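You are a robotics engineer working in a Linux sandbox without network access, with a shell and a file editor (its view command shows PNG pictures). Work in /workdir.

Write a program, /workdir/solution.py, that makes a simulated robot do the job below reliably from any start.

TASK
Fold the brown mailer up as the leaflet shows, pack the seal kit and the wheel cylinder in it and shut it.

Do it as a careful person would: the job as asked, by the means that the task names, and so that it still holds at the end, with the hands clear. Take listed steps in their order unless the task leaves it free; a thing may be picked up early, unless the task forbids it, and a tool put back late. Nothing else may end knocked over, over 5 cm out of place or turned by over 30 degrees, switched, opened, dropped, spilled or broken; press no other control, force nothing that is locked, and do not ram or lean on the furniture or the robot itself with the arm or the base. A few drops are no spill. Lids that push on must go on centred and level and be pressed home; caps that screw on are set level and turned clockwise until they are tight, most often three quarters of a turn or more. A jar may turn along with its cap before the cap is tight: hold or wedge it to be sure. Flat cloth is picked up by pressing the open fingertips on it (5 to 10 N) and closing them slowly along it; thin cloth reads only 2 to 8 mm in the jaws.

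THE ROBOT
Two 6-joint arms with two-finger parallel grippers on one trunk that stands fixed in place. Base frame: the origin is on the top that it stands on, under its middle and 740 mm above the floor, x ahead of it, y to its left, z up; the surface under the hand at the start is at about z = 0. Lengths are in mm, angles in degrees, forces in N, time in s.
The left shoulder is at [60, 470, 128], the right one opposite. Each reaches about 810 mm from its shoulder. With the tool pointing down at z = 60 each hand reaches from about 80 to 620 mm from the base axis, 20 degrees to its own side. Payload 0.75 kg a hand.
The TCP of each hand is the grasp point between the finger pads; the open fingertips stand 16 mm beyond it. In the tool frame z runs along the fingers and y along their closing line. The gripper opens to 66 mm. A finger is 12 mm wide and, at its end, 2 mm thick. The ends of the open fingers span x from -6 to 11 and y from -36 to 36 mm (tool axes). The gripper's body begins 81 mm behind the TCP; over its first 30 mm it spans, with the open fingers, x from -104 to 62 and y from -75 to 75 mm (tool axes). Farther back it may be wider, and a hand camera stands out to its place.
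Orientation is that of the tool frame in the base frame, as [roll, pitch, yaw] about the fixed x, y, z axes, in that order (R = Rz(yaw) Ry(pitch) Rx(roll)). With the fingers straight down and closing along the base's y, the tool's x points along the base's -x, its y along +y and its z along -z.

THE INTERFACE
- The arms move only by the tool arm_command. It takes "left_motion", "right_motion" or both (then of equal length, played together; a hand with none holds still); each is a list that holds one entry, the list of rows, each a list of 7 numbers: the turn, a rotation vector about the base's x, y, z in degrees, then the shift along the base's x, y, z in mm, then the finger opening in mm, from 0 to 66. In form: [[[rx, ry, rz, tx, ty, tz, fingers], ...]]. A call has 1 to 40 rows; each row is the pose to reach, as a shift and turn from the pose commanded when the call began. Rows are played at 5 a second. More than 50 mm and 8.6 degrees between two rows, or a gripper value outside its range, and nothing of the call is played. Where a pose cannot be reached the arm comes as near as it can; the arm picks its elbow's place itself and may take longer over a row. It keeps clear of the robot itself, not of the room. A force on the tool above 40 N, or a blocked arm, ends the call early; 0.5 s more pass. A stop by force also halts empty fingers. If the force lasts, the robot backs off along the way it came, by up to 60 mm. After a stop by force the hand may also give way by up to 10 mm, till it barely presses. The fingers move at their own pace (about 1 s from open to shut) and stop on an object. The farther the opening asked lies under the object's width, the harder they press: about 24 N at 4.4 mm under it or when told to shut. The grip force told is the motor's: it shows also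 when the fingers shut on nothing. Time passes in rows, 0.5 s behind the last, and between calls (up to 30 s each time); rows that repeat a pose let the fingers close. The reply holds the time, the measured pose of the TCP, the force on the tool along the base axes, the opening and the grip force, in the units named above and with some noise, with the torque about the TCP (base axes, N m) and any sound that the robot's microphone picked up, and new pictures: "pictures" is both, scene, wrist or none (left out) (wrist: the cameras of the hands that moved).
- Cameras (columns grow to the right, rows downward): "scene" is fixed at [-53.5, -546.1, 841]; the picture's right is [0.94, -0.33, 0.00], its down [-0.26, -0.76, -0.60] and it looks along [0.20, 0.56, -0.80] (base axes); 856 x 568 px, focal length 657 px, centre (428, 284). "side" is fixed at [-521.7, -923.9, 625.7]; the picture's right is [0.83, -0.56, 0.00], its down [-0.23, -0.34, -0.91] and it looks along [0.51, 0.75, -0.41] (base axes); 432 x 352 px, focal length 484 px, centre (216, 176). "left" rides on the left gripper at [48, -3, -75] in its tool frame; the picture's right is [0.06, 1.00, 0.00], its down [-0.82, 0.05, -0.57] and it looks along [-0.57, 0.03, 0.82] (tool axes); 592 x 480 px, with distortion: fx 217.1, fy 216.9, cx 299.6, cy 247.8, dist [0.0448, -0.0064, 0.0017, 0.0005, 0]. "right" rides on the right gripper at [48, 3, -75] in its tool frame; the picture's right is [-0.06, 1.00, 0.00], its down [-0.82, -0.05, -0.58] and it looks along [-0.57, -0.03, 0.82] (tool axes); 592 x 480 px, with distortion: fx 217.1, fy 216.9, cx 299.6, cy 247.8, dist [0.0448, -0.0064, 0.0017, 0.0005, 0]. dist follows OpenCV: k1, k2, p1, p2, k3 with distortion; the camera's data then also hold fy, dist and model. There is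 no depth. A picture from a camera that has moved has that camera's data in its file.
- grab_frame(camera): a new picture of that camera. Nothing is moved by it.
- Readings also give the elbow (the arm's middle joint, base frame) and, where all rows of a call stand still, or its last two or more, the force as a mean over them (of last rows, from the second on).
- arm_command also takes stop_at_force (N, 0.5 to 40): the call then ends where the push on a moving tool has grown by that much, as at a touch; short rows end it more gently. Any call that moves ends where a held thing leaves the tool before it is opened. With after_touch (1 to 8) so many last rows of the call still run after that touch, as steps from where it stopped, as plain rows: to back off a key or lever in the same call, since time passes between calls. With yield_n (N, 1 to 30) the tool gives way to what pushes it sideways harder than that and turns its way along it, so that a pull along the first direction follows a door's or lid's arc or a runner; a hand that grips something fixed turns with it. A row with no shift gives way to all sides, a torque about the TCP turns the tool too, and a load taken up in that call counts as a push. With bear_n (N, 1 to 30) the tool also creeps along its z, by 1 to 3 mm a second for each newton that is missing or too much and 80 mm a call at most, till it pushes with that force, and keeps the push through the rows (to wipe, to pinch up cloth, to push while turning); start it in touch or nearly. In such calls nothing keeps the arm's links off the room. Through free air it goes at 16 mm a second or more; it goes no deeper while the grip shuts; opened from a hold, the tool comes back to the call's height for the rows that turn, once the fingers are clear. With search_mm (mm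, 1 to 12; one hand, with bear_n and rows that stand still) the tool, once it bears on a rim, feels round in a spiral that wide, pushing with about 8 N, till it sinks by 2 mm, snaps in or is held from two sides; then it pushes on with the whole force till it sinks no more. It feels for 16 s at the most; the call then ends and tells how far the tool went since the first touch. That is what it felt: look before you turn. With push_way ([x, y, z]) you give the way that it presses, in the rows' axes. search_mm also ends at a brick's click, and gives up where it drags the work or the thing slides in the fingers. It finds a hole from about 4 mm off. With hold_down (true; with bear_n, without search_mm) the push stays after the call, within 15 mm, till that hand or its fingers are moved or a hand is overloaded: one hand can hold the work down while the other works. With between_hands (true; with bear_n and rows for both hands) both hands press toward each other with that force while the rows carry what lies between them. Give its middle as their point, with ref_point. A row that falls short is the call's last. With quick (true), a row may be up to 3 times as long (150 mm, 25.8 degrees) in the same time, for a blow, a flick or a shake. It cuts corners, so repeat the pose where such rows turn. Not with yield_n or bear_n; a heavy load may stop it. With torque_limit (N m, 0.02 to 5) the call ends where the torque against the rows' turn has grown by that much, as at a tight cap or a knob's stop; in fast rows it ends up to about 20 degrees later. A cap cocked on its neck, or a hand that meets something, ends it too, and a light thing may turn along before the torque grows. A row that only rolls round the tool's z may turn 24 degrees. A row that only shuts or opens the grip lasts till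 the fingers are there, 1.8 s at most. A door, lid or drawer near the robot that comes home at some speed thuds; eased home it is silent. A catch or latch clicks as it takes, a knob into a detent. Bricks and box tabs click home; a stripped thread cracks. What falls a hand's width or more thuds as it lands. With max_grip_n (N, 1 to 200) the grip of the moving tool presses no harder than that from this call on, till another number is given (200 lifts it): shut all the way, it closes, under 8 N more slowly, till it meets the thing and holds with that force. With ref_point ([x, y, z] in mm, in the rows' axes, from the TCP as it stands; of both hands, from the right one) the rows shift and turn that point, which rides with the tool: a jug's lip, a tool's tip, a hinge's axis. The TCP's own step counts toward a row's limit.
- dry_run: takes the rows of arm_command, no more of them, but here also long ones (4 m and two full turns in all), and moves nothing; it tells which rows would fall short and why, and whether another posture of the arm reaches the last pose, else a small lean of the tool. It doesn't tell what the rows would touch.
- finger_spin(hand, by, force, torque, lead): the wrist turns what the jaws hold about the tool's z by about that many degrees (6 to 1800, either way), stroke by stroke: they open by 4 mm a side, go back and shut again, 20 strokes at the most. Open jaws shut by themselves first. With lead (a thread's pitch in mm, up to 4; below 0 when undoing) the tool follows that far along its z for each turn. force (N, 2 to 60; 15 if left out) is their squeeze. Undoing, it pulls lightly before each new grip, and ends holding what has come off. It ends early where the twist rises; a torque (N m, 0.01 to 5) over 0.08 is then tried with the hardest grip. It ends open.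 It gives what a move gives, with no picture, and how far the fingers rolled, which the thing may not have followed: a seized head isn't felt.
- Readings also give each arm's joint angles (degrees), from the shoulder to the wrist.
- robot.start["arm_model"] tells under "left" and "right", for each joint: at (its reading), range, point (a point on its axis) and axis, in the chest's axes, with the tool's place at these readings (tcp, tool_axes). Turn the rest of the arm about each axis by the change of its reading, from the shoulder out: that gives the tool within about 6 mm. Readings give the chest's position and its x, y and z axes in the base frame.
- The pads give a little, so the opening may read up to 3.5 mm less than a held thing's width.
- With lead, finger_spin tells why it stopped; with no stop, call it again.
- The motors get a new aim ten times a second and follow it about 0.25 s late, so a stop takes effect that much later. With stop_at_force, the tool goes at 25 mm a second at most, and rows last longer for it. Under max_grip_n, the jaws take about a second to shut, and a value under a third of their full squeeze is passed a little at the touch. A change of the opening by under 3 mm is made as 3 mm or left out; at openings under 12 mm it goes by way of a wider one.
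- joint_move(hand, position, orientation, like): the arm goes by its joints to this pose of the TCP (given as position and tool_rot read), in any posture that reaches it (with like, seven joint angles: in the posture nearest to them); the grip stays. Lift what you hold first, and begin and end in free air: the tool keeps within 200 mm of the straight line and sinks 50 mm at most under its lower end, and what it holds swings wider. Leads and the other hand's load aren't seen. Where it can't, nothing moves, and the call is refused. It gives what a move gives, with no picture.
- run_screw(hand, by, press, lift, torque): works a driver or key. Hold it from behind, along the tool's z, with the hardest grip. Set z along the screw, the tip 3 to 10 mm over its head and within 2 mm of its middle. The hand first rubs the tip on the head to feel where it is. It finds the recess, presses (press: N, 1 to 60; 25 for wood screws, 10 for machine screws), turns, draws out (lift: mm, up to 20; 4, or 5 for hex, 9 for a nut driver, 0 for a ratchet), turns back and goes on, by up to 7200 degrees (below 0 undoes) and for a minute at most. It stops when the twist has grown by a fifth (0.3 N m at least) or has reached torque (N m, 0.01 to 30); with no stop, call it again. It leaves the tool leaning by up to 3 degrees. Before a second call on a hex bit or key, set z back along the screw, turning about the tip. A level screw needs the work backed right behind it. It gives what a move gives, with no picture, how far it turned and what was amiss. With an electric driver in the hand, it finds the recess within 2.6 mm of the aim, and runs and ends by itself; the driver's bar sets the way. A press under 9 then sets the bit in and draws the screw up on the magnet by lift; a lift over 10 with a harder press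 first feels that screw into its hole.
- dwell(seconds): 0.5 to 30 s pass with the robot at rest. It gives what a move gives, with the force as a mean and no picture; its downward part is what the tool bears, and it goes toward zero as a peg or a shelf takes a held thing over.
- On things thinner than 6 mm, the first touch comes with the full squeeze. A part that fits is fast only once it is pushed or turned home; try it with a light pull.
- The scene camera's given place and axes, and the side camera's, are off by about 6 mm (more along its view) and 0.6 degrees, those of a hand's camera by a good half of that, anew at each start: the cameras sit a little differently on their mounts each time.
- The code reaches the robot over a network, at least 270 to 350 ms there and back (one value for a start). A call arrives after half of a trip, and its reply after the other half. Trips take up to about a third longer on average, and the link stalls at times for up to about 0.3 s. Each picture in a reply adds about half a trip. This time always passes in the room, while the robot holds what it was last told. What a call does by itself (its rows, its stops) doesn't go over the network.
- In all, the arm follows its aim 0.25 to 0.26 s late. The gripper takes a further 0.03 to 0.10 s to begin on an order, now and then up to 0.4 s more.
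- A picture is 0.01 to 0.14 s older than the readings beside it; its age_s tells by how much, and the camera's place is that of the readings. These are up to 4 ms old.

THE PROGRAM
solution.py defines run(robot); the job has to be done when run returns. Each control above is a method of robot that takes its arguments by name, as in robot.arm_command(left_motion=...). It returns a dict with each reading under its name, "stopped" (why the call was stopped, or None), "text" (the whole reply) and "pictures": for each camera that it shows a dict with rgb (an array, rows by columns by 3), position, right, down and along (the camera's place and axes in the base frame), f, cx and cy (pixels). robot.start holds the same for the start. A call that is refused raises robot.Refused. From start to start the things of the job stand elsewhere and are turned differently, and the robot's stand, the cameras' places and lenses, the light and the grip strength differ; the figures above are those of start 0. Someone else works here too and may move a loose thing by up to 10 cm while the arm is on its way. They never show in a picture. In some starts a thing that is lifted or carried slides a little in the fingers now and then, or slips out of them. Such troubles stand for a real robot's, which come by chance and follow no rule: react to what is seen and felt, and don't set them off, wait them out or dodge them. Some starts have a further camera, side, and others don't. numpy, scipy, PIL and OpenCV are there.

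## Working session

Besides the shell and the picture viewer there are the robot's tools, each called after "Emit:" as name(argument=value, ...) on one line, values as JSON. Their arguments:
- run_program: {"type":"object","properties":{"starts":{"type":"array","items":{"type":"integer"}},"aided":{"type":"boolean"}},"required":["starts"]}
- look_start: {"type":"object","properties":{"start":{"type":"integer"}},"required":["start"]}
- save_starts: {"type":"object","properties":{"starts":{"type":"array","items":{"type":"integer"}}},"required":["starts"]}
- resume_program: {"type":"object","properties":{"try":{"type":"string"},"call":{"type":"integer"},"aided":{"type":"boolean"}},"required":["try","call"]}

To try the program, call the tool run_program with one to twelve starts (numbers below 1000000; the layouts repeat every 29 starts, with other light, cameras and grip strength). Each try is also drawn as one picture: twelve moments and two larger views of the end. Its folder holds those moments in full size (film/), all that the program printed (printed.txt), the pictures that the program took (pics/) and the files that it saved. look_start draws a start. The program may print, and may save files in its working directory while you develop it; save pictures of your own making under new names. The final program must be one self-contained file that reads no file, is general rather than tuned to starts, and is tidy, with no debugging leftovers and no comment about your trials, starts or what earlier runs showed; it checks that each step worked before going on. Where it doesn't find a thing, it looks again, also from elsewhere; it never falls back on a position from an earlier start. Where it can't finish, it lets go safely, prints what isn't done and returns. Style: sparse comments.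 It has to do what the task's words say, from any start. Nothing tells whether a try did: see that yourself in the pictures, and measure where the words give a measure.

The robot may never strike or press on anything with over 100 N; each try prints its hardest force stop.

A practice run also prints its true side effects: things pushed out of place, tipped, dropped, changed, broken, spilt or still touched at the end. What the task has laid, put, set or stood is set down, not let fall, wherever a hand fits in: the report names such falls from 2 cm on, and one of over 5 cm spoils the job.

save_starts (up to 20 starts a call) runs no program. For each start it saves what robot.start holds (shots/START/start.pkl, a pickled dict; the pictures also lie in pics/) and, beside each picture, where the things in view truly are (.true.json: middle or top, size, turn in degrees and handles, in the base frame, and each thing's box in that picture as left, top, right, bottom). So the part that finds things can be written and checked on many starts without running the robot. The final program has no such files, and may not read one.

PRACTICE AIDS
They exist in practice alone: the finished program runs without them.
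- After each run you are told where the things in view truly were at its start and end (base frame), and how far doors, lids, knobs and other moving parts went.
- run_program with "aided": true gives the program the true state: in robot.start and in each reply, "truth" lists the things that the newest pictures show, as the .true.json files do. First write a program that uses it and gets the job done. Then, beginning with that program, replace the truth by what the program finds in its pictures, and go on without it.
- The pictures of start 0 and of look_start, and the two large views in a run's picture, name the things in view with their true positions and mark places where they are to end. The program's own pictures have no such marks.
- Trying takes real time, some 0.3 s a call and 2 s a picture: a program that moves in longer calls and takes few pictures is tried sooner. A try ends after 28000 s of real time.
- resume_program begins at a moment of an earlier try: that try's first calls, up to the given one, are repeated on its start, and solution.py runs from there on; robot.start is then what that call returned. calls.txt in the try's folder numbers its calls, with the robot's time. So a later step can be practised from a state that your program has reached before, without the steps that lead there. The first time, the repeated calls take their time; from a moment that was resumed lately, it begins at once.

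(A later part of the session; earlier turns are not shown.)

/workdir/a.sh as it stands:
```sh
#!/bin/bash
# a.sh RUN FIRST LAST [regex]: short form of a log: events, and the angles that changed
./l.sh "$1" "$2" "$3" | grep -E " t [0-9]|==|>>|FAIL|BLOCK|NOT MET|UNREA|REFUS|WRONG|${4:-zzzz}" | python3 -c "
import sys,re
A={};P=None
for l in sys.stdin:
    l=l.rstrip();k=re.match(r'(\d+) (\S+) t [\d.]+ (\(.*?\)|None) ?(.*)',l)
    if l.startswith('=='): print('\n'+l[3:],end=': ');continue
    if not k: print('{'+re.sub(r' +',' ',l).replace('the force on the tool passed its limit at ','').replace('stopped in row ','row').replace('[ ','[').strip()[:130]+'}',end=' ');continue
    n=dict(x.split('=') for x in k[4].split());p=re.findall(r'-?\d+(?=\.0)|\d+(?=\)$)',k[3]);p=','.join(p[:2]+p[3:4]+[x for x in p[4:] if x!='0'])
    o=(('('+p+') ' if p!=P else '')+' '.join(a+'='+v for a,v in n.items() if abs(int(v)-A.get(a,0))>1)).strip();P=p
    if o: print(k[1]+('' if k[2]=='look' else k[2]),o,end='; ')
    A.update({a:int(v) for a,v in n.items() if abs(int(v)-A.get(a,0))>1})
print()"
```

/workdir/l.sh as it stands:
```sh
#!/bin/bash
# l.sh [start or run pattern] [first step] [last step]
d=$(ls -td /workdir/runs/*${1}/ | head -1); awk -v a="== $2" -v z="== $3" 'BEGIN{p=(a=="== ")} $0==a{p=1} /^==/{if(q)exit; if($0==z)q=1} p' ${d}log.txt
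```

Emit:
run_program(starts=[4,5,8,9,12,13,15,80], aided=true)

```text
start 4: the program ran to its end; ended at 1183 s after 747 calls; force stops 0; side effects: none; picture: runs/081_start4/film.png
truly, at the start (base frame, mm): brown mailer middle [79.0, 165.0, 2.0], turned -76.0 degrees; seal kit middle [127.0, -276.0, 20.0], turned -163.0 degrees; brown mailer inside top [83.0, 166.0, 3.0], turned -76.0 degrees; wheel cylinder middle [99.0, -184.0, 25.0], turned -163.0 degrees; brown mailer tuck flap middle [316.0, 226.0, 2.0], turned to -0.0 degrees (shut 90.0, open 0.0); brown mailer lid middle [240.0, 206.0, 2.0], turned to -0.0 degrees (shut 90.0, open 0.0); brown mailer right lid wing middle [265.0, 108.0, 2.0], turned to 0.0 degrees (shut 90.0, open 0.0); brown mailer right inner wall middle [127.0, -21.0, 2.0], turned to -0.0 degrees (shut 90.0, open 0.0); brown mailer left lid wing middle [215.0, 304.0, 2.0], turned to 0.0 degrees (shut 90.0, open 0.0); box leaflet middle [537.0, 25.0, 133.0], turned -109.0 degrees; brown mailer right wall top middle [118.0, 13.0, 2.0], turned to -0.0 degrees (shut 90.0, open 0.0); brown mailer right back ear middle [186.0, 81.0, 2.0], turned to 0.0 degrees (shut 90.0, open 0.0); goods board middle [114.0, -233.0, 6.0], turned -163.0 degrees; brown mailer back wall middle [161.0, 186.0, 2.0], turned to -0.0 degrees (shut 90.0, open 0.0); brown mailer right outer wall middle [109.0, 48.0, 2.0], turned to -0.0 degrees (shut 90.0, open 0.0); brown mailer left back ear middle [132.0, 289.0, 2.0], turned to 0.0 degrees (shut 90.0, open 0.0)
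truly, at the end (base frame, mm): brown mailer middle [273.0, 48.0, 2.0], turned -93.0 degrees; seal kit middle [276.0, 27.0, 11.0], turned -3.0 degrees; brown mailer inside top [277.0, 48.0, 3.0], turned -93.0 degrees; wheel cylinder middle [281.0, 80.0, 16.0], turned -4.0 degrees; brown mailer left wall top middle [277.0, 133.0, 67.0], turned to 83.8 degrees (shut 90.0, open 0.0); goods board middle [114.0, -233.0, 6.0], turned -163.0 degrees; brown mailer lid middle [273.0, 48.0, 64.0], turned to 91.5 degrees (shut 90.0, open 0.0); brown mailer left lid wing middle [278.0, 123.0, 40.0], turned to 93.5 degrees (shut 90.0, open 0.0); brown mailer left front ear middle [248.0, 134.0, 33.0], turned to 89.5 degrees (shut 90.0, open 0.0); brown mailer left inner wall middle [277.0, 129.0, 36.0], turned to 95.5 degrees (shut 90.0, open 0.0); brown mailer left outer wall middle [277.0, 136.0, 34.0], turned to 89.6 degrees (shut 90.0, open 0.0); brown mailer front wall middle [221.0, 51.0, 34.0], turned to 89.2 degrees (shut 90.0, open 0.0); brown mailer tuck flap middle [224.0, 50.0, 33.0], turned to 88.1 degrees (shut 90.0, open 0.0); brown mailer right wall top middle [268.0, -37.0, 67.0], turned to 80.5 degrees (shut 90.0, open 0.0); brown mailer left back ear middle [305.0, 131.0, 32.0], turned to 89.5 degrees (shut 90.0, open 0.0); brown mailer back wall middle [323.0, 45.0, 34.0], turned to 91.2 degrees (shut 90.0, open 0.0)
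truly, parts that move: brown mailer tuck flap turns from 90 (shut) to 0 (open) degrees: -0 at the start, -0 to 135.2 on the way, 88.1 at the end; brown mailer lid turns from 90 (shut) to 0 (open) degrees: -0 at the start, -32.3 to 91.5 on the way, 91.5 at the end; brown mailer right lid wing turns from 90 (shut) to 0 (open) degrees: 0 at the start, -13.5 to 172 on the way, 93.6 at the end; brown mailer right inner wall turns from 90 (shut) to 0 (open) degrees: -0 at the start, -0 to 109.5 on the way, 98.8 at the end; brown mailer left lid wing turns from 90 (shut) to 0 (open) degrees: 0 at the start, -0.8 to 172 on the way, 93.5 at the end; brown mailer right wall top turns from 90 (shut) to 0 (open) degrees: -0 at the start, -1.2 to 98.9 on the way, 80.5 at the end; brown mailer right back ear turns from 90 (shut) to 0 (open) degrees: 0 at the start, -77.9 to 161.8 on the way, 89.5 at the end; brown mailer back wall turns from 90 (shut) to 0 (open) degrees: -0 at the start, -0.1 to 163.2 on the way, 91.2 at the end

start 5: the program ran to its end; ended at 1247 s after 803 calls; force stops 1, the hardest at 40 N; side effects: none; picture: runs/081_start5/film.png
truly, at the start (base frame, mm): brown mailer middle [145.0, 133.0, 2.0], turned -62.0 degrees; seal kit middle [154.0, -167.0, 20.0], turned -58.0 degrees; brown mailer inside top [148.0, 134.0, 3.0], turned -62.0 degrees; wheel cylinder middle [73.0, -218.0, 25.0], turned -58.0 degrees; brown mailer right lid wing middle [339.0, 121.0, 2.0], turned to 0.0 degrees (shut 90.0, open 0.0); brown mailer right back ear middle [268.0, 76.0, 2.0], turned to 0.0 degrees (shut 90.0, open 0.0); brown mailer lid middle [292.0, 210.0, 2.0], turned to -0.0 degrees (shut 90.0, open 0.0); brown mailer back wall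 middle [219.0, 172.0, 2.0], turned to -0.0 degrees (shut 90.0, open 0.0); brown mailer tuck flap middle [362.0, 247.0, 2.0], turned to -0.0 degrees (shut 90.0, open 0.0); brown mailer right inner wall middle [234.0, -37.0, 2.0], turned to -0.0 degrees (shut 90.0, open 0.0); box leaflet middle [558.0, 53.0, 133.0], turned -97.0 degrees; brown mailer right outer wall middle [201.0, 25.0, 2.0], turned to -0.0 degrees (shut 90.0, open 0.0); brown mailer right wall top middle [218.0, -6.0, 2.0], turned to -0.0 degrees (shut 90.0, open 0.0); brown mailer left lid wing middle [245.0, 299.0, 2.0], turned to 0.0 degrees (shut 90.0, open 0.0); brown mailer left back ear middle [168.0, 266.0, 2.0], turned to 0.0 degrees (shut 90.0, open 0.0); brown mailer right front ear middle [122.0, -1.0, 2.0], turned to -0.0 degrees (shut 90.0, open 0.0)
truly, at the end (base frame, mm): brown mailer middle [265.0, 63.0, 2.0], turned -94.0 degrees; seal kit middle [267.0, 43.0, 11.0], turned -4.0 degrees; brown mailer inside top [269.0, 63.0, 3.0], turned -94.0 degrees; wheel cylinder middle [274.0, 96.0, 16.0], turned -7.0 degrees; brown mailer left wall top middle [271.0, 148.0, 67.0], turned to 82.2 degrees (shut 90.0, open 0.0); brown mailer lid middle [265.0, 63.0, 64.0], turned to 91.5 degrees (shut 90.0, open 0.0); goods board middle [116.0, -190.0, 6.0], turned -58.0 degrees; brown mailer left lid wing middle [272.0, 138.0, 40.0], turned to 93.5 degrees (shut 90.0, open 0.0); brown mailer left front ear middle [242.0, 150.0, 33.0], turned to 89.5 degrees (shut 90.0, open 0.0); brown mailer left inner wall middle [271.0, 144.0, 36.0], turned to 97.1 degrees (shut 90.0, open 0.0); brown mailer left outer wall middle [272.0, 151.0, 34.0], turned to 89.6 degrees (shut 90.0, open 0.0); brown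 mailer right wall top middle [259.0, -22.0, 67.0], turned to 81.8 degrees (shut 90.0, open 0.0); brown mailer front wall middle [213.0, 67.0, 34.0], turned to 89.2 degrees (shut 90.0, open 0.0); brown mailer tuck flap middle [216.0, 67.0, 33.0], turned to 88.1 degrees (shut 90.0, open 0.0); brown mailer left back ear middle [299.0, 146.0, 32.0], turned to 89.5 degrees (shut 90.0, open 0.0); brown mailer right outer wall middle [259.0, -25.0, 34.0], turned to 89.6 degrees (shut 90.0, open 0.0)
truly, parts that move: brown mailer right lid wing turns from 90 (shut) to 0 (open) degrees: 0 at the start, -12 to 172 on the way, 93.6 at the end; brown mailer right back ear turns from 90 (shut) to 0 (open) degrees: 0 at the start, -77.1 to 162.6 on the way, 89.5 at the end; brown mailer lid turns from 90 (shut) to 0 (open) degrees: -0 at the start, -33.8 to 91.5 on the way, 91.5 at the end; brown mailer back wall turns from 90 (shut) to 0 (open) degrees: -0 at the start, -0.5 to 163 on the way, 91.2 at the end; brown mailer tuck flap turns from 90 (shut) to 0 (open) degrees: -0 at the start, -0 to 132.9 on the way, 88.1 at the end; brown mailer right inner wall turns from 90 (shut) to 0 (open) degrees: -0 at the start, -0 to 109.6 on the way, 97.5 at the end; brown mailer right outer wall turns from 90 (shut) to 0 (open) degrees: -0 at the start, -0.1 to 90.4 on the way, 89.6 at the end; brown mailer right wall top turns from 90 (shut) to 0 (open) degrees: -0 at the start, -1.5 to 99.2 on the way, 81.8 at the end

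start 8: the program ran to its end; ended at 1396 s after 865 calls; force stops 1, the hardest at 40 N; side effects: none; picture: runs/081_start8/film.png
truly, at the start (base frame, mm): brown mailer middle [110.0, 201.0, 2.0], turned -124.0 degrees; seal kit middle [138.0, -207.0, 20.0], turned -108.0 degrees; brown mailer inside top [114.0, 198.0, 3.0], turned -124.0 degrees; wheel cylinder middle [47.0, -177.0, 25.0], turned -108.0 degrees; brown mailer tuck flap middle [313.0, 63.0, 2.0], turned to -0.0 degrees (shut 90.0, open 0.0); brown mailer right lid wing middle [191.0, 24.0, 2.0], turned to 0.0 degrees (shut 90.0, open 0.0); brown mailer lid middle [248.0, 107.0, 2.0], turned to -0.0 degrees (shut 90.0, open 0.0); brown mailer right back ear middle [118.0, 65.0, 2.0], turned to 0.0 degrees (shut 90.0, open 0.0); brown mailer back wall middle [180.0, 153.0, 2.0], turned to -0.0 degrees (shut 90.0, open 0.0); brown mailer left lid wing middle [304.0, 191.0, 2.0], turned to 0.0 degrees (shut 90.0, open 0.0); brown mailer left back ear middle [239.0, 243.0, 2.0], turned to 0.0 degrees (shut 90.0, open 0.0); brown mailer right outer wall middle [43.0, 100.0, 2.0], turned to -0.0 degrees (shut 90.0, open 0.0); brown mailer left inner wall middle [218.0, 359.0, 2.0], turned to -0.0 degrees (shut 90.0, open 0.0); box leaflet middle [599.0, 78.0, 133.0], turned -97.0 degrees; goods board middle [95.0, -192.0, 6.0], turned -108.0 degrees; brown mailer left wall top middle [198.0, 331.0, 2.0], turned to -0.0 degrees (shut 90.0, open 0.0)
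truly, at the end (base frame, mm): brown mailer middle [267.0, 62.0, 2.0], turned -88.0 degrees; seal kit middle [267.0, 43.0, 11.0], turned 2.0 degrees; brown mailer inside top [271.0, 62.0, 3.0], turned -88.0 degrees; wheel cylinder middle [263.0, 94.0, 16.0], turned -5.0 degrees; brown mailer left lid wing middle [313.0, 164.0, 116.0], turned to 8.2 degrees (shut 90.0, open 0.0); brown mailer right lid wing middle [299.0, -12.0, 117.0], turned to 94.1 degrees (shut 90.0, open 0.0); brown mailer right wall top middle [270.0, -23.0, 67.0], turned to 82.6 degrees (shut 90.0, open 0.0); brown mailer tuck flap middle [317.0, 64.0, 194.0], turned to 15.7 degrees (shut 90.0, open 0.0); brown mailer right front ear middle [241.0, -24.0, 33.0], turned to 89.5 degrees (shut 90.0, open 0.0); brown mailer left wall top middle [264.0, 147.0, 67.0], turned to 81.1 degrees (shut 90.0, open 0.0); brown mailer front wall middle [215.0, 60.0, 34.0], turned to 89.7 degrees (shut 90.0, open 0.0); brown mailer right inner wall middle [270.0, -19.0, 36.0], turned to 96.7 degrees (shut 90.0, open 0.0); brown mailer lid middle [320.0, 64.0, 116.0], turned to -4.2 degrees (shut 90.0, open 0.0); brown mailer right outer wall middle [270.0, -26.0, 34.0], turned to 89.6 degrees (shut 90.0, open 0.0); brown mailer left back ear middle [292.0, 148.0, 32.0], turned to 89.5 degrees (shut 90.0, open 0.0); brown mailer left outer wall middle [264.0, 151.0, 34.0], turned to 89.6 degrees (shut 90.0, open 0.0)
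truly, parts that move: brown mailer tuck flap turns from 90 (shut) to 0 (open) degrees: -0 at the start, -0 to 37.5 on the way, 15.7 at the end; brown mailer right lid wing turns from 90 (shut) to 0 (open) degrees: 0 at the start, -13 to 172 on the way, 94.1 at the end; brown mailer lid turns from 90 (shut) to 0 (open) degrees: -0 at the start, -32.2 to 11.9 on the way, -4.2 at the end; brown mailer right back ear turns from 90 (shut) to 0 (open) degrees: 0 at the start, -77.4 to 161.1 on the way, 89.5 at the end; brown mailer back wall turns from 90 (shut) to 0 (open) degrees: -0 at the start, -0 to 163.1 on the way, 91 at the end; brown mailer left lid wing turns from 90 (shut) to 0 (open) degrees: 0 at the start, -7.7 to 87.9 on the way, 8.2 at the end; brown mailer left back ear turns from 90 (shut) to 0 (open) degrees: 0 at the start, -77.4 to 160.8 on the way, 89.5 at the end; brown mailer right outer wall turns from 90 (shut) to 0 (open) degrees: -0 at the start, -0.2 to 90.4 on the way, 89.6 at the end
FAILED wingL

start 9: the program ran to its end; ended at 1459 s after 910 calls; force stops 1, the hardest at 40 N; side effects: none; picture: runs/081_start9/film.png
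truly, at the start (base frame, mm): brown mailer middle [158.0, 263.0, 2.0], turned -98.0 degrees; seal kit middle [113.0, -164.0, 20.0], turned 24.0 degrees; brown mailer inside top [162.0, 262.0, 3.0], turned -98.0 degrees; wheel cylinder middle [152.0, -252.0, 25.0], turned 24.0 degrees; blue shorts middle [345.0, -374.0, 33.0], its own corners (two of the hem, then the upper outer ends) [[337.0, -426.0, 1.0], [454.0, -421.0, 1.0], [468.0, -313.0, 3.0], [319.0, -286.0, 3.0]], the middle of its top edge [424.0, -358.0, 1.0], 18% lying open; brown mailer left lid wing middle [337.0, 339.0, 2.0], turned to 0.0 degrees (shut 90.0, open 0.0); brown mailer left back ear middle [255.0, 357.0, 2.0], turned to 0.0 degrees (shut 90.0, open 0.0); brown mailer lid middle [323.0, 239.0, 2.0], turned to -0.0 degrees (shut 90.0, open 0.0); brown mailer back wall middle [241.0, 251.0, 2.0], turned to -0.0 degrees (shut 90.0, open 0.0); brown mailer left outer wall middle [175.0, 382.0, 2.0], turned to -0.0 degrees (shut 90.0, open 0.0); brown mailer left wall top middle [181.0, 418.0, 2.0], turned to -0.0 degrees (shut 90.0, open 0.0); brown mailer left inner wall middle [186.0, 453.0, 2.0], turned to -0.0 degrees (shut 90.0, open 0.0); brown mailer tuck flap middle [401.0, 228.0, 2.0], turned to -0.0 degrees (shut 90.0, open 0.0); brown mailer left front ear middle [92.0, 381.0, 2.0], turned to -0.0 degrees (shut 90.0, open 0.0); brown mailer right lid wing middle [308.0, 139.0, 2.0], turned to 0.0 degrees (shut 90.0, open 0.0); brown mailer right back ear middle [224.0, 144.0, 2.0], turned to 0.0 degrees (shut 90.0, open 0.0)
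truly, at the end (base frame, mm): brown mailer middle [272.0, 54.0, 2.0], turned -91.0 degrees; seal kit middle [275.0, 32.0, 11.0], turned 178.0 degrees; brown mailer inside top [276.0, 54.0, 3.0], turned -91.0 degrees; wheel cylinder middle [279.0, 98.0, 16.0], turned 180.0 degrees; brown mailer left wall top middle [274.0, 139.0, 67.0], turned to 81.3 degrees (shut 90.0, open 0.0); goods board middle [132.0, -205.0, 6.0], turned 24.0 degrees; brown mailer lid middle [272.0, 54.0, 64.0], turned to 91.5 degrees (shut 90.0, open 0.0); brown mailer left lid wing middle [275.0, 129.0, 41.0], turned to 94.4 degrees (shut 90.0, open 0.0); brown mailer left inner wall middle [274.0, 136.0, 36.0], turned to 97.9 degrees (shut 90.0, open 0.0); brown mailer left outer wall middle [274.0, 143.0, 34.0], turned to 89.6 degrees (shut 90.0, open 0.0); brown mailer front wall middle [220.0, 55.0, 34.0], turned to 89.2 degrees (shut 90.0, open 0.0); brown mailer tuck flap middle [223.0, 55.0, 33.0], turned to 88.1 degrees (shut 90.0, open 0.0); brown mailer right wall top middle [271.0, -31.0, 67.0], turned to 80.7 degrees (shut 90.0, open 0.0); brown mailer left back ear middle [302.0, 139.0, 32.0], turned to 89.5 degrees (shut 90.0, open 0.0); brown mailer back wall middle [323.0, 53.0, 34.0], turned to 91.2 degrees (shut 90.0, open 0.0); brown mailer right front ear middle [241.0, -30.0, 33.0], turned to 89.5 degrees (shut 90.0, open 0.0)
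truly, parts that move: brown mailer left lid wing turns from 90 (shut) to 0 (open) degrees: 0 at the start, -0.7 to 172 on the way, 94.4 at the end; brown mailer left back ear turns from 90 (shut) to 0 (open) degrees: 0 at the start, -78.2 to 161.3 on the way, 89.5 at the end; brown mailer lid turns from 90 (shut) to 0 (open) degrees: -0 at the start, -31.8 to 91.5 on the way, 91.5 at the end; brown mailer back wall turns from 90 (shut) to 0 (open) degrees: -0 at the start, -3.3 to 163.2 on the way, 91.2 at the end; brown mailer left outer wall turns from 90 (shut) to 0 (open) degrees: -0 at the start, -0.1 to 90.4 on the way, 89.6 at the end; brown mailer left wall top turns from 90 (shut) to 0 (open) degrees: -0 at the start, -0.1 to 99.4 on the way, 81.3 at the end; brown mailer left inner wall turns from 90 (shut) to 0 (open) degrees: -0 at the start, -0 to 110.4 on the way, 97.9 at the end; brown mailer tuck flap turns from 90 (shut) to 0 (open) degrees: -0 at the start, -0 to 131 on the way, 88.1 at the end

start 12: the program ran to its end; ended at 1409 s after 885 calls; force stops 0; side effects: none; picture: runs/081_start12/film.png
truly, at the start (base frame, mm): brown mailer middle [88.0, 191.0, 2.0], turned -74.0 degrees; seal kit middle [49.0, -219.0, 20.0], turned 38.0 degrees; brown mailer inside top [92.0, 192.0, 3.0], turned -74.0 degrees; wheel cylinder middle [108.0, -294.0, 25.0], turned 38.0 degrees; brown mailer tuck flap middle [323.0, 261.0, 2.0], turned to -0.0 degrees (shut 90.0, open 0.0); box leaflet middle [543.0, 96.0, 133.0], turned -101.0 degrees; brown mailer right lid wing middle [276.0, 142.0, 2.0], turned to 0.0 degrees (shut 90.0, open 0.0); brown mailer lid middle [247.0, 238.0, 2.0], turned to -0.0 degrees (shut 90.0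, open 0.0); brown mailer right back ear middle [197.0, 112.0, 2.0], turned to 0.0 degrees (shut 90.0, open 0.0); brown mailer left lid wing middle [218.0, 335.0, 2.0], turned to 0.0 degrees (shut 90.0, open 0.0); brown mailer back wall middle [168.0, 215.0, 2.0], turned to -0.0 degrees (shut 90.0, open 0.0); brown mailer right inner wall middle [142.0, 7.0, 2.0], turned to -0.0 degrees (shut 90.0, open 0.0); brown mailer right wall top middle [132.0, 41.0, 2.0], turned to -0.0 degrees (shut 90.0, open 0.0); brown mailer left back ear middle [136.0, 318.0, 2.0], turned to 0.0 degrees (shut 90.0, open 0.0); brown mailer right outer wall middle [122.0, 75.0, 2.0], turned to -0.0 degrees (shut 90.0, open 0.0); blue shorts middle [346.0, -374.0, 33.0], its own corners (two of the hem, then the upper outer ends) [[337.0, -426.0, 1.0], [454.0, -421.0, 1.0], [468.0, -313.0, 3.0], [319.0, -286.0, 3.0]], the middle of its top edge [424.0, -357.0, 1.0], 18% lying open
truly, at the end (base frame, mm): brown mailer middle [283.0, 55.0, 2.0], turned -89.0 degrees; seal kit middle [279.0, 29.0, 11.0], turned -180.0 degrees; brown mailer inside top [287.0, 55.0, 3.0], turned -89.0 degrees; wheel cylinder middle [108.0, -294.0, 25.0], turned 38.0 degrees; brown mailer tuck flap middle [269.0, 54.0, 176.0], turned to 21.9 degrees (shut 90.0, open 0.0); brown mailer left lid wing middle [290.0, 130.0, 101.0], turned to 94.1 degrees (shut 90.0, open 0.0); goods board middle [77.0, -254.0, 6.0], turned 38.0 degrees; brown mailer right lid wing middle [291.0, -23.0, 101.0], turned to 88.2 degrees (shut 90.0, open 0.0); brown mailer right wall top middle [284.0, -31.0, 67.0], turned to 81.3 degrees (shut 90.0, open 0.0); brown mailer lid middle [312.0, 55.0, 112.0], turned to 24.5 degrees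 (shut 90.0, open 0.0); brown mailer left wall top middle [282.0, 140.0, 67.0], turned to 83.8 degrees (shut 90.0, open 0.0); brown mailer right outer wall middle [284.0, -34.0, 34.0], turned to 89.6 degrees (shut 90.0, open 0.0); brown mailer right inner wall middle [284.0, -27.0, 36.0], turned to 98.0 degrees (shut 90.0, open 0.0); blue shorts middle [346.0, -374.0, 33.0], its own corners (two of the hem, then the upper outer ends) [[337.0, -426.0, 1.0], [454.0, -421.0, 1.0], [468.0, -313.0, 3.0], [319.0, -286.0, 3.0]], the middle of its top edge [424.0, -357.0, 1.0], 18% lying open; brown mailer left front ear middle [253.0, 139.0, 33.0], turned to 89.4 degrees (shut 90.0, open 0.0); brown mailer right back ear middle [312.0, -30.0, 32.0], turned to 89.5 degrees (shut 90.0, open 0.0)
truly, parts that move: brown mailer tuck flap turns from 90 (shut) to 0 (open) degrees: -0 at the start, -0 to 44.7 on the way, 21.9 at the end; brown mailer right lid wing turns from 90 (shut) to 0 (open) degrees: 0 at the start, -14.2 to 172 on the way, 88.2 at the end; brown mailer lid turns from 90 (shut) to 0 (open) degrees: -0 at the start, -31 to 45.8 on the way, 24.5 at the end; brown mailer right back ear turns from 90 (shut) to 0 (open) degrees: 0 at the start, -77.6 to 162.3 on the way, 89.5 at the end; brown mailer left lid wing turns from 90 (shut) to 0 (open) degrees: 0 at the start, -1.1 to 172 on the way, 94.1 at the end; brown mailer back wall turns from 90 (shut) to 0 (open) degrees: -0 at the start, -0.1 to 163.2 on the way, 91 at the end; brown mailer right inner wall turns from 90 (shut) to 0 (open) degrees: -0 at the start, -0 to 109.5 on the way, 98 at the end; brown mailer right wall top turns from 90 (shut) to 0 (open) degrees: -0 at the start, -0.5 to 98.2 on the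 way, 81.3 at the end
FAILED tuck_down

start 13: the program ran to its end; ended at 1045 s after 654 calls; force stops 0; side effects: none; picture: runs/081_start13/film.png
truly, at the start (base frame, mm): brown mailer middle [111.0, 133.0, 2.0], turned -98.0 degrees; seal kit middle [91.0, -275.0, 20.0], turned 166.0 degrees; brown mailer inside top [115.0, 132.0, 3.0], turned -98.0 degrees; wheel cylinder middle [114.0, -182.0, 25.0], turned 166.0 degrees; brown mailer tuck flap middle [354.0, 100.0, 2.0], turned to -0.0 degrees (shut 90.0, open 0.0); brown mailer lid middle [276.0, 111.0, 2.0], turned to -0.0 degrees (shut 90.0, open 0.0); brown mailer right lid wing middle [262.0, 11.0, 2.0], turned to 0.0 degrees (shut 90.0, open 0.0); box leaflet middle [548.0, 136.0, 133.0], turned -91.0 degrees; brown mailer left lid wing middle [289.0, 211.0, 2.0], turned to 0.0 degrees (shut 90.0, open 0.0); brown mailer back wall middle [194.0, 121.0, 2.0], turned to -0.0 degrees (shut 90.0, open 0.0); brown mailer right back ear middle [178.0, 15.0, 2.0], turned to 0.0 degrees (shut 90.0, open 0.0); brown mailer left back ear middle [207.0, 228.0, 2.0], turned to 0.0 degrees (shut 90.0, open 0.0); blue shorts middle [345.0, -374.0, 33.0], its own corners (two of the hem, then the upper outer ends) [[337.0, -426.0, 1.0], [454.0, -421.0, 1.0], [468.0, -313.0, 3.0], [319.0, -286.0, 3.0]], the middle of its top edge [424.0, -358.0, 1.0], 18% lying open; goods board middle [102.0, -232.0, 6.0], turned 166.0 degrees; brown mailer right inner wall middle [85.0, -58.0, 2.0], turned to -0.0 degrees (shut 90.0, open 0.0); brown mailer right outer wall middle [95.0, 13.0, 2.0], turned to -0.0 degrees (shut 90.0, open 0.0)
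truly, at the end (base frame, mm): brown mailer middle [263.0, 72.0, 2.0], turned -93.0 degrees; seal kit middle [91.0, -275.0, 20.0], turned 166.0 degrees; brown mailer inside top [267.0, 72.0, 3.0], turned -93.0 degrees; wheel cylinder middle [114.0, -182.0, 25.0], turned 166.0 degrees; brown mailer tuck flap middle [337.0, 69.0, 193.0], turned to 15.6 degrees (shut 90.0, open 0.0); brown mailer right lid wing middle [323.0, -32.0, 115.0], turned to -1.0 degrees (shut 90.0, open 0.0); brown mailer right wall top middle [259.0, -13.0, 67.0], turned to 81.0 degrees (shut 90.0, open 0.0); brown mailer lid middle [327.0, 69.0, 115.0], turned to -12.1 degrees (shut 90.0, open 0.0); brown mailer left inner wall middle [268.0, 174.0, 72.0], turned to 70.3 degrees (shut 90.0, open 0.0); brown mailer left wall top middle [270.0, 202.0, 55.0], turned to 33.3 degrees (shut 90.0, open 0.0); brown mailer right front ear middle [230.0, -12.0, 33.0], turned to 89.4 degrees (shut 90.0, open 0.0); brown mailer right inner wall middle [259.0, -9.0, 36.0], turned to 98.3 degrees (shut 90.0, open 0.0); brown mailer left lid wing middle [332.0, 170.0, 115.0], turned to -0.8 degrees (shut 90.0, open 0.0); brown mailer right outer wall middle [259.0, -16.0, 34.0], turned to 89.6 degrees (shut 90.0, open 0.0); brown mailer right back ear middle [289.0, -14.0, 33.0], turned to 89.4 degrees (shut 90.0, open 0.0); brown mailer front wall middle [211.0, 75.0, 34.0], turned to 88.9 degrees (shut 90.0, open 0.0)
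truly, parts that move: brown mailer tuck flap turns from 90 (shut) to 0 (open) degrees: -0 at the start, -0 to 37.8 on the way, 15.6 at the end; brown mailer lid turns from 90 (shut) to 0 (open) degrees: -0 at the start, -32.9 to 11.7 on the way, -12.1 at the end; brown mailer right lid wing turns from 90 (shut) to 0 (open) degrees: 0 at the start, -13.3 to 0.7 on the way, -1 at the end; brown mailer left lid wing turns from 90 (shut) to 0 (open) degrees: 0 at the start, -1 to 0.2 on the way, -0.8 at the end; brown mailer back wall turns from 90 (shut) to 0 (open) degrees: -0 at the start, -0.1 to 163 on the way, 89 at the end; brown mailer right back ear turns from 90 (shut) to 0 (open) degrees: 0 at the start, -77.1 to 163.1 on the way, 89.4 at the end; brown mailer left back ear turns from 90 (shut) to 0 (open) degrees: 0 at the start, -77.1 to 163.2 on the way, 88.2 at the end; brown mailer right inner wall turns from 90 (shut) to 0 (open) degrees: -0 at the start, -0 to 110.3 on the way, 98.3 at the end
FAILED side_overL

start 15: the program ran to its end; ended at 608 s after 387 calls; force stops 0; side effects: none; picture: runs/081_start15/film.png
truly, at the start (base frame, mm): brown mailer middle [153.0, 151.0, 2.0], turned -108.0 degrees; seal kit middle [196.0, -218.0, 20.0], turned -103.0 degrees; brown mailer inside top [157.0, 150.0, 3.0], turned -108.0 degrees; wheel cylinder middle [102.0, -196.0, 25.0], turned -103.0 degrees; brown mailer left lid wing middle [342.0, 197.0, 2.0], turned to 0.0 degrees (shut 90.0, open 0.0); box leaflet middle [552.0, 104.0, 133.0], turned -102.0 degrees; brown mailer lid middle [312.0, 101.0, 2.0], turned to -0.0 degrees (shut 90.0, open 0.0); brown mailer left back ear middle [265.0, 229.0, 2.0], turned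 to 0.0 degrees (shut 90.0, open 0.0); brown mailer tuck flap middle [387.0, 77.0, 2.0], turned to -0.0 degrees (shut 90.0, open 0.0); brown mailer back wall middle [234.0, 126.0, 2.0], turned to -0.0 degrees (shut 90.0, open 0.0); brown mailer right lid wing middle [282.0, 5.0, 2.0], turned to 0.0 degrees (shut 90.0, open 0.0); brown mailer left outer wall middle [190.0, 267.0, 2.0], turned to -0.0 degrees (shut 90.0, open 0.0); brown mailer left wall top middle [201.0, 301.0, 2.0], turned to -0.0 degrees (shut 90.0, open 0.0); brown mailer left inner wall middle [211.0, 334.0, 2.0], turned to -0.0 degrees (shut 90.0, open 0.0); brown mailer right back ear middle [200.0, 24.0, 2.0], turned to 0.0 degrees (shut 90.0, open 0.0); goods board middle [152.0, -208.0, 6.0], turned -103.0 degrees
truly, at the end (base frame, mm): brown mailer middle [250.0, 154.0, 2.0], turned -81.0 degrees; seal kit middle [196.0, -218.0, 20.0], turned -103.0 degrees; brown mailer inside top [254.0, 155.0, 3.0], turned -81.0 degrees; wheel cylinder middle [102.0, -196.0, 25.0], turned -103.0 degrees; brown mailer left lid wing middle [305.0, 265.0, 114.0], turned to 0.1 degrees (shut 90.0, open 0.0); brown mailer right inner wall middle [275.0, -11.0, 66.0], turned to 14.9 degrees (shut 90.0, open 0.0); brown mailer tuck flap middle [326.0, 166.0, 192.0], turned to 16.8 degrees (shut 90.0, open 0.0); brown mailer lid middle [321.0, 165.0, 115.0], turned to 0.5 degrees (shut 90.0, open 0.0); brown mailer right wall top middle [272.0, 11.0, 40.0], turned to 1.3 degrees (shut 90.0, open 0.0); brown mailer left front ear middle [170.0, 246.0, 33.0], turned to -36.7 degrees (shut 90.0, open 0.0); brown mailer right front ear middle [234.0, 66.0, 33.0], turned to 88.7 degrees (shut 90.0, open 0.0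); brown mailer front wall middle [199.0, 147.0, 34.0], turned to 89.9 degrees (shut 90.0, open 0.0); brown mailer right lid wing middle [336.0, 66.0, 114.0], turned to 0.2 degrees (shut 90.0, open 0.0); brown mailer right outer wall middle [267.0, 40.0, 20.0], turned to 34.2 degrees (shut 90.0, open 0.0); brown mailer left back ear middle [304.0, 267.0, 30.0], turned to -36.5 degrees (shut 90.0, open 0.0); brown mailer left outer wall middle [231.0, 274.0, 2.0], turned to 0.0 degrees (shut 90.0, open 0.0)
truly, parts that move: brown mailer left lid wing turns from 90 (shut) to 0 (open) degrees: 0 at the start, 0 to 0.1 on the way, 0.1 at the end; brown mailer lid turns from 90 (shut) to 0 (open) degrees: -0 at the start, -0.1 to 12.1 on the way, 0.5 at the end; brown mailer left back ear turns from 90 (shut) to 0 (open) degrees: 0 at the start, -76.5 to 0.1 on the way, -36.5 at the end; brown mailer tuck flap turns from 90 (shut) to 0 (open) degrees: -0 at the start, -0 to 38.2 on the way, 16.8 at the end; brown mailer back wall turns from 90 (shut) to 0 (open) degrees: -0 at the start, -0.1 to 162.9 on the way, 79.5 at the end; brown mailer right lid wing turns from 90 (shut) to 0 (open) degrees: 0 at the start, 0 to 0.3 on the way, 0.2 at the end; brown mailer left outer wall turns from 90 (shut) to 0 (open) degrees: -0 at the start, -0.1 to 0.6 on the way, 0 at the end; brown mailer left wall top turns from 90 (shut) to 0 (open) degrees: -0 at the start, -0 to -0 on the way, -0 at the end
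FAILED front_uprightR

start 80: the program ran to its end; ended at 1129 s after 668 calls; force stops 0; side effects: none; picture: runs/081_start80/film.png
truly, at the start (base frame, mm): brown mailer middle [73.0, 192.0, 2.0], turned -69.0 degrees; seal kit middle [176.0, -163.0, 20.0], turned 109.0 degrees; brown mailer inside top [77.0, 193.0, 3.0], turned -69.0 degrees; wheel cylinder middle [266.0, -131.0, 25.0], turned 109.0 degrees; blue shorts middle [345.0, -374.0, 33.0], its own corners (two of the hem, then the upper outer ends) [[337.0, -426.0, 1.0], [454.0, -421.0, 1.0], [468.0, -313.0, 3.0], [319.0, -286.0, 3.0]], the middle of its top edge [424.0, -358.0, 1.0], 18% lying open; brown mailer tuck flap middle [302.0, 280.0, 2.0], turned to -0.0 degrees (shut 90.0, open 0.0); brown mailer lid middle [229.0, 252.0, 2.0], turned to -0.0 degrees (shut 90.0, open 0.0); brown mailer left lid wing middle [192.0, 346.0, 2.0], turned to 0.0 degrees (shut 90.0, open 0.0); brown mailer right lid wing middle [265.0, 158.0, 2.0], turned to 0.0 degrees (shut 90.0, open 0.0); brown mailer back wall middle [152.0, 222.0, 2.0], turned to -0.0 degrees (shut 90.0, open 0.0); brown mailer left back ear middle [112.0, 322.0, 2.0], turned to 0.0 degrees (shut 90.0, open 0.0); brown mailer right back ear middle [189.0, 121.0, 2.0], turned to 0.0 degrees (shut 90.0, open 0.0); brown mailer left outer wall middle [30.0, 305.0, 2.0], turned to -0.0 degrees (shut 90.0, open 0.0); goods board middle [218.0, -148.0, 6.0], turned 109.0 degrees; brown mailer left wall top middle [17.0, 338.0, 2.0], turned to -0.0 degrees (shut 90.0, open 0.0); brown mailer right outer wall middle [117.0, 79.0, 2.0], turned to -0.0 degrees (shut 90.0, open 0.0)
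truly, at the end (base frame, mm): brown mailer middle [266.0, 63.0, 2.0], turned -90.0 degrees; seal kit middle [176.0, -163.0, 20.0], turned 110.0 degrees; brown mailer inside top [270.0, 63.0, 3.0], turned -90.0 degrees; wheel cylinder middle [265.0, -130.0, 25.0], turned 112.0 degrees; brown mailer tuck flap middle [342.0, 63.0, 192.0], turned to 15.6 degrees (shut 90.0, open 0.0); brown mailer right lid wing middle [331.0, -38.0, 115.0], turned to -1.4 degrees (shut 90.0, open 0.0); brown mailer right wall top middle [266.0, -22.0, 67.0], turned to 81.0 degrees (shut 90.0, open 0.0); brown mailer lid middle [331.0, 63.0, 115.0], turned to -12.8 degrees (shut 90.0, open 0.0); brown mailer right inner wall middle [266.0, -18.0, 36.0], turned to 98.3 degrees (shut 90.0, open 0.0); brown mailer right front ear middle [237.0, -22.0, 33.0], turned to 89.4 degrees (shut 90.0, open 0.0); brown mailer right outer wall middle [266.0, -26.0, 34.0], turned to 89.6 degrees (shut 90.0, open 0.0); brown mailer right back ear middle [296.0, -22.0, 33.0], turned to 89.5 degrees (shut 90.0, open 0.0); brown mailer left lid wing middle [331.0, 164.0, 115.0], turned to -1.2 degrees (shut 90.0, open 0.0); brown mailer front wall middle [214.0, 63.0, 34.0], turned to 88.7 degrees (shut 90.0, open 0.0); brown mailer back wall middle [318.0, 63.0, 34.0], turned to 89.0 degrees (shut 90.0, open 0.0); brown mailer left inner wall middle [266.0, 164.0, 68.0], turned to 77.4 degrees (shut 90.0, open 0.0)
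truly, parts that move: brown mailer tuck flap turns from 90 (shut) to 0 (open) degrees: -0 at the start, -0 to 37.1 on the way, 15.6 at the end; brown mailer lid turns from 90 (shut) to 0 (open) degrees: -0 at the start, -32.7 to 12.4 on the way, -12.8 at the end; brown mailer left lid wing turns from 90 (shut) to 0 (open) degrees: 0 at the start, -1.3 to 0.1 on the way, -1.2 at the end; brown mailer right lid wing turns from 90 (shut) to 0 (open) degrees: 0 at the start, -14.2 to 0.1 on the way, -1.4 at the end; brown mailer back wall turns from 90 (shut) to 0 (open) degrees: -0 at the start, -0.1 to 163.2 on the way, 89 at the end; brown mailer left back ear turns from 90 (shut) to 0 (open) degrees: 0 at the start, -77.6 to 165.1 on the way, 85.3 at the end; brown mailer right back ear turns from 90 (shut) to 0 (open) degrees: 0 at the start, -77.6 to 163.2 on the way, 89.5 at the end; brown mailer left outer wall turns from 90 (shut) to 0 (open) degrees: -0 at the start, -0.1 to 90.4 on the way, 50.7 at the end
FAILED side_overL
```

```bash
cd /workdir; for s in 4 5 8 9 12 13 15 80; do echo "-- $s: $(awk '/^==/{s=$2} /NOT MET|BLOCKED|FAILED|ASTRAY|UNREACH|REFUSED|again/{printf "%s:%s ", s, $1 ($1=="BLOCKED"?$2:"")}' runs/081_start$s/log.txt | tr ' ' '\n' | uniq -c | awk '{printf "%s%s ", $2, ($1>1?"x"$1:"")}')"; echo "   wrong $(grep -c WRONG runs/081_start$s/log.txt) of $(grep -c ' look t' runs/081_start$s/log.txt); $(grep 'free place' runs/081_start$s/log.txt)"; done; ./a.sh t15 ear_fR front_uprightR "lack"; ./l.sh t12 pack pack | grep -vE "look t|fine|seen" | cut -c1-150
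```

```text
-- 4: turn1:UNREACHABLEx3 
   wrong 3 of 61;   free place [ 81.1 164.7  14.3] ([79.0, 165.0, 2.0], 14.0)
-- 5: flips:BLOCKEDLost 
   wrong 3 of 67;   free place [143.8 131.1  27.7] ([145.0, 133.0, 2.0], 28.0)
-- 8: side_overR:NOT side_overR:UNREACHABLEx12 lid_backR:ASTRAY wingL:NOTx4 wingL:FAILED 
   wrong 1 of 72;   free place [112.5 201.3 -33.9] ([110.0, 201.0, 2.0], -34.0)
-- 9: flips:BLOCKEDBlocked back_up:ASTRAY ear_b2L:NOT 
   wrong 6 of 81;   free place [160.2 260.6  -8.2] ([158.0, 263.0, 2.0], -8.0)
-- 12: turn1:UNREACHABLE ear_b2L:NOT tuck_down:BLOCKEDLost tuck_down:ASTRAY tuck_down:BLOCKEDLost tuck_down:NOT tuck_down:ASTRAY tuck_down:NOT tuck_down:FAILED 
   wrong 82 of 82;   free place [ 80.3 190.9  17.4] ([88.0, 191.0, 2.0], 16.0)
-- 13: ear_b2L:NOT side_overL:NOT side_overL:UNREACHABLEx19 side_overL:BLOCKEDBlocked side_overL:UNREACHABLEx32 side_overL:BLOCKEDBlocked side_overL:UNREACHABLEx13 side_overL:BLOCKEDBlocked side_overL:UNREACHABLEx3 side_overL:FAILED 
   wrong 1 of 58;   free place [113.1 132.2  -7.5] ([111.0, 133.0, 2.0], -8.0)
-- 15: front_uprightR:NOTx4 front_uprightR:FAILED 
   wrong 35 of 38;   free place [149.1 149.4 -17.8] ([153.0, 151.0, 2.0], -18.0)
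-- 80: side_overL:NOT side_overL:UNREACHABLEx51 side_overL:BLOCKEDBlocked side_overL:UNREACHABLEx30 side_overL:ASTRAY side_overL:UNREACHABLEx10 side_overL:BLOCKEDBlocked side_overL:UNREACHABLEx2 side_overL:BLOCKEDBlocked side_overL:FAILED 
   wrong 8 of 61;   free place [ 75.3 194.7  20.5] ([73.0, 192.0, 2.0], 21.0)

ear_fR: {lack [-5.1 2.7 3.3] lag [-2.5 -0. 1.5] F [13. 12. -9.] other [-1. 4. 23.]} {lack [-4.4 3.7 2.5] lag [-6.9 2.2 4.3] F [11. 4. -8.] other [-0. 4. 22.]} 348 (248,158,9) front=80 back=79 fearL=-37 bearL=-37 fearR=89 bearR=84 innerR=12; {WRONG [-5.2 -1.3 -0.9]} 
side_upR: 357 (250,155,9); {WRONG [-5.7 -1.7 -0.7]} 367 (250,154,9) innerR=15; {WRONG [-5. -1. -0.5]} 
front_uprightR: {lack [4.4 0.1 0.7] lag [0. 0. 0.] F [-9. -15. 1.] other [-2. 4. 22.]} {lack [0.8 -1.8 0.4] lag [3.7 0.1 0.6] F [-8. -15. 0.] other [-2. 4. 23.]} {lack [0.1 0.5 2.1] lag [4.3 -1.4 0.9] F [7. 17. -3.] other [-1. 5. 22.]} 378 front=90 outerR=35; {WRONG [-5.1 -2. -0.4]} {NOT MET {'front': 91}} {NOT MET {'front': 91}} {NOT MET {'front': 91}} {NOT MET {'front': 91}} {FAILED front_uprightR} 
== pack
  sight error [-1.   0.8  0. ] -1
  seek seal kit [array([  47.7, -219. ,   12. ]), np.float64(37.07864598333615)]
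  sight error [0.5 0.  0. ] 1
  sight 110 [array([  49.4, -218.6,   12. ]), np.float64(39.340919877020156)]
  sight error [1.  0.2 0. ] 2
  sight 48 [array([  49.6, -218.2,   12. ]), np.float64(39.67486930649104)]
  sank [  47.2 -219.2   11.6] lag 2.0 5.3 [ 2.4 -1.9 26.3]
609 grip r tip [-215.7 -279.3   12. ] err [ 0.1  0.6 -1.1] F [ 1.  1. -0.] w 44.5
611 lifted t 996.6 ([280.0, 49.0, 2.0], -3.0, 0) front=89 back=89 lid=-12 tuck=16 fearL=90 bearL=90 outerL=90 topL=82 innerL=97 topR=82
  WRONG [-5.   2.7  0.9]
  slide 0
  sank [277.8  33.2   9.3] lag -2.8 -0.8 [1.1 3.5 5.1]
628 down r tip [  3.4 -18.6   9.3] err [-0.5  0.4 -0.8] F [1. 4. 5.] w 44.5
632 goods t 1026.4 ([280.0, 49.0, 2.0], -3.0, 0) front=89 back=89 lid=-12 tuck=16 outerL=90 topL=82 innerL=97 bearR=89 outerR=90 topR=82 innerR=97
  PLACED seal kit (array([  6.8, -22.7,  11. ]), 177.0, 0)
  sight error [321.7 137.5   0. ] -40
  seek wheel cylinder [array([272.8,  17.5,  12. ]), np.float64(-1.9339579414488708)]
637 goods t 1033.3 ([280.0, 49.0, 2.0], -3.0, 0) tuck=16 fearL=90 bearL=90 outerL=90 topL=82 innerL=97 bearR=89 outerR=90 topR=82 innerR=97
  PLACED wheel cylinder (array([-154.5, -351.7,   25. ]), 38.0, 0)
  WRONG [-5.6  2.4  0.7]
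```

```bash
cd /workdir; for s in 13 80 8; do e=L; [ $s = 8 ] && e=R; ./a.sh t$s ear_f$e side_over$e "pinch|bear [lr]" | sed 's/{UNREACH[^}]*} //g' | cut -c1-900; done; for s in 4 5 9 12; do ./a.sh t$s side_overL side_overL "pinch|bear [lr]" | sed 's/{WRONG[^}]*} //g' | cut -c1-700; done
```

```text
ear_fL: 526 (271,55,-2) front=89 fearL=92 bearL=70 innerL=12 fearR=90 bearR=90 outerR=90 topR=80 innerR=99; {WRONG [1.2 1.2 0.6] bearL=84/70} 
side_upL: 536 (271,56,-2) back=88 innerL=15; 
side_overL: 543 bearL=88 outerL=76 topL=9 innerL=26; {551 pinch l tip [-9.2 84.4 18.6] err [-0.7 -1.6 -1.2] F [5. -12. -3.] w 8.4} {553 bear l tip [-3.8 83.4 11.8] err [5.4 -1. -6.7] F [-6. 10. 23.] w 9.8} {559 bear l tip [-0. 81.6 10. ] err [9.2 -6. -8.1] F [-9. 14. 30.] w 11.5} 568 (272,55,-3) fearL=89 topL=34 innerL=71; {NOT MET {'outerL': 52, 'innerL': 71}} {576 >> row5 (left hand): the held thing left the tool} {578 >> row4 (left hand): the held thing left the tool} {BLOCKED Blocked} 582blocked (272,49,-3) outerL=87 topL=45 innerL=102; 587 (269,55,-2) outerL=52 topL=34 innerL=71; 596 (271,60,-2) outerL=50; {603 >> row3 (left hand): the held thing left the tool} {607 pinch l tip [-10.7 88.5 17.6] err [-0.8 4.1 2.3] F [9. -14. 0.] w 10.8} {609 bear l tip [-7. 85. 11.7] err [3.7 -3.6 -5.9] F [-3. 5. 22.] w 14.3} {615 bear l tip [-6.9 80.2 7.4] err [11.5 -14. -14.1] F [-6. 10. 28.] w 18

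ear_fL: 516 (276,57,-2) front=89 fearL=92 bearL=67 innerL=13 fearR=90 bearR=90 outerR=90 topR=81 innerR=98; {WRONG [-0. 1.5 -0.5] bearL=85/67} 
side_upL: 526 back=88 innerL=15; 
side_overL: 533 bearL=88 outerL=76 topL=9 innerL=27; {540 >> row2 (left hand): the held thing left the tool} {542 pinch l tip [-11.5 90.4 21.4] err [0.3 1. -0.5] F [6. -12. -4.] w 8.6} {544 bear l tip [-5.5 81.4 10.8] err [6. -9. -10.6] F [2. -1. 19.] w 10.1} {550 bear l tip [-4.5 79.4 10.4] err [7.1 -11.3 -11.2] F [-4. 7. 28.] w 11.0} 559 (274,64,-7) fearL=89 topL=34 innerL=78; {WRONG [0.4 0.6 -0.4] topL=56/34 innerL=57/78} {NOT MET {'outerL': 50, 'innerL': 57}} 568 (276,69,-7); {WRONG [0.3 0.4 -0.8] topL=55/34 innerL=58/77} {577 >> row3 (left hand): the held thing left the tool} {578 >> row5 (left hand): the held thing left the tool} {580 pinch l tip [-9. 82.9 20. ] err [0.8 -1.2 -0.1] F [11. -15. -10.] w 20.4} {582 bear l tip [0.2 76.5 18.8] err [9.2 -6.5 -1.2] F [-8. 9. 24.] w 24.5} {588 bear l tip [4.3 75.2 14. ] err [7.8 -6.6 -2.5] F [-9. 6. 25.] w 30.2} {593 >> left hand out of re

ear_fR: 345 (242,155,8) front=80 back=80 fearL=-37 bearL=-37 fearR=88 bearR=83 innerR=12; 
side_upR: 354 (244,152,8); 364 (245,151,8) innerR=14; 
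front_uprightR: 375 front=87 outerR=35; 
back_uprightR: 386 back=87; 
side_overR: 393 bearR=88 outerR=78 topR=8 innerR=24; {398 >> row3 (right hand): the held thing left the tool} {400 >> row2 (right hand): the held thing left the tool} {403 pinch r tip [-8.4 -84.6 25.1] err [-0.4 6.4 14.4] F [7. 19. 2.] w 20.6} {405 bear r tip [-1.7 -78.9 24.4] err [6.7 5.7 -0.7] F [1. 6. 23.] w 21.0} {411 bear r tip [1. -75.7 17.7] err [2.9 6.9 -1.2] F [-2. 1. 25.] w 20.8} 420 (253,137,9) front=84 outerR=52 topR=58 innerR=46; {NOT MET {'outerR': 51, 'innerR': 46}} 429 (256,132,9) outerR=50; {439 pinch r tip [-8.8 -86. 19.5] err [1.2 -2.1 -0.5] F [9. 14. -2.] w 8.8} {441 bear r tip [-6.5 -84.9 19.3] err [2.3 1.1 -0.2] F [-4. -6. 26.] w 9.3} {447 >> heard: click} {447 bear r tip [-0.4 -83.1 14.1] err [5.3 4.7 -5.2] F [-5. -12. 24.] w 11.0} 454 (260,134,11) front=88 back=89 outerR=90 topR=82 innerR=97; 

side_overL: 496 (273,54,-1) front=89 fearL=92 bearL=88 outerL=78 topL=9 innerL=27 fearR=89 bearR=89 outerR=90 topR=80 innerR=99; {501 >> row3 (left hand): the held thing left the tool} {503 >> row2 (left hand): the held thing left the tool} {505 >> row2 (left hand): the held thing left the tool} {507 pinch l tip [-9.8 84.2 21.6] err [0.4 -3.1 3.2] F [4. -10. -4.] w 12.3} {509 >> heard: click} {509 bear l tip [-2.9 77.5 13.8] err [6.9 -6.7 -7.8] F [-2. 3. 26.] w 10.4} 516 (275,49,-1) fearL=89 outerL=90 topL=82 innerL=97; 

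side_overL: 557 (275,63,-2) front=89 fearL=93 bearL=88 outerL=76 topL=8 innerL=25 fearR=89 bearR=89 outerR=90 topR=82 innerR=97; {565 pinch l tip [-10.1 84.9 20.8] err [-1.6 -0.6 2.5] F [4. -13. -2.] w 8.6} {567 >> heard: click} {567 bear l tip [-2.5 83.8 6.5] err [7.6 -1.1 -14.3] F [-1. 4. 17.] w 9.8} 574 (273,65,-1) fearL=90 bearL=90 outerL=90 topL=81 innerL=98; 

side_overL: 668 (272,56,-2) front=89 fearL=92 bearL=88 outerL=77 topL=8 innerL=25 fearR=89 bearR=89 outerR=90 topR=81 innerR=99; {676 pinch l tip [-9. 85.4 19.8] err [1.1 0. -3. ] F [9. -13. -5.] w 8.6} {678 >> heard: click} {678 bear l tip [-4.4 85.3 3.1] err [4.6 -0.1 -16.7] F [1. 4. 16.] w 9.7} 685 (268,58,0) lid=-12 bearL=90 outerL=90 topL=81 innerL=99; 

side_overL: 563 (279,51,-2) front=89 fearL=92 bearL=88 outerL=77 topL=8 innerL=24 fearR=89 bearR=89 outerR=90 topR=82 innerR=97; {571 pinch l tip [-8.9 84.4 21. ] err [-0.1 0.7 0.4] F [0. -0. -5.] w 10.1} {573 >> heard: click} {573 bear l tip [-0.2 81.7 10.4] err [8.7 -2.7 -10.5] F [-2. 12. 22.] w 10.1} 580 (281,49,-3) fearL=89 outerL=90 topL=82 innerL=97; 
```

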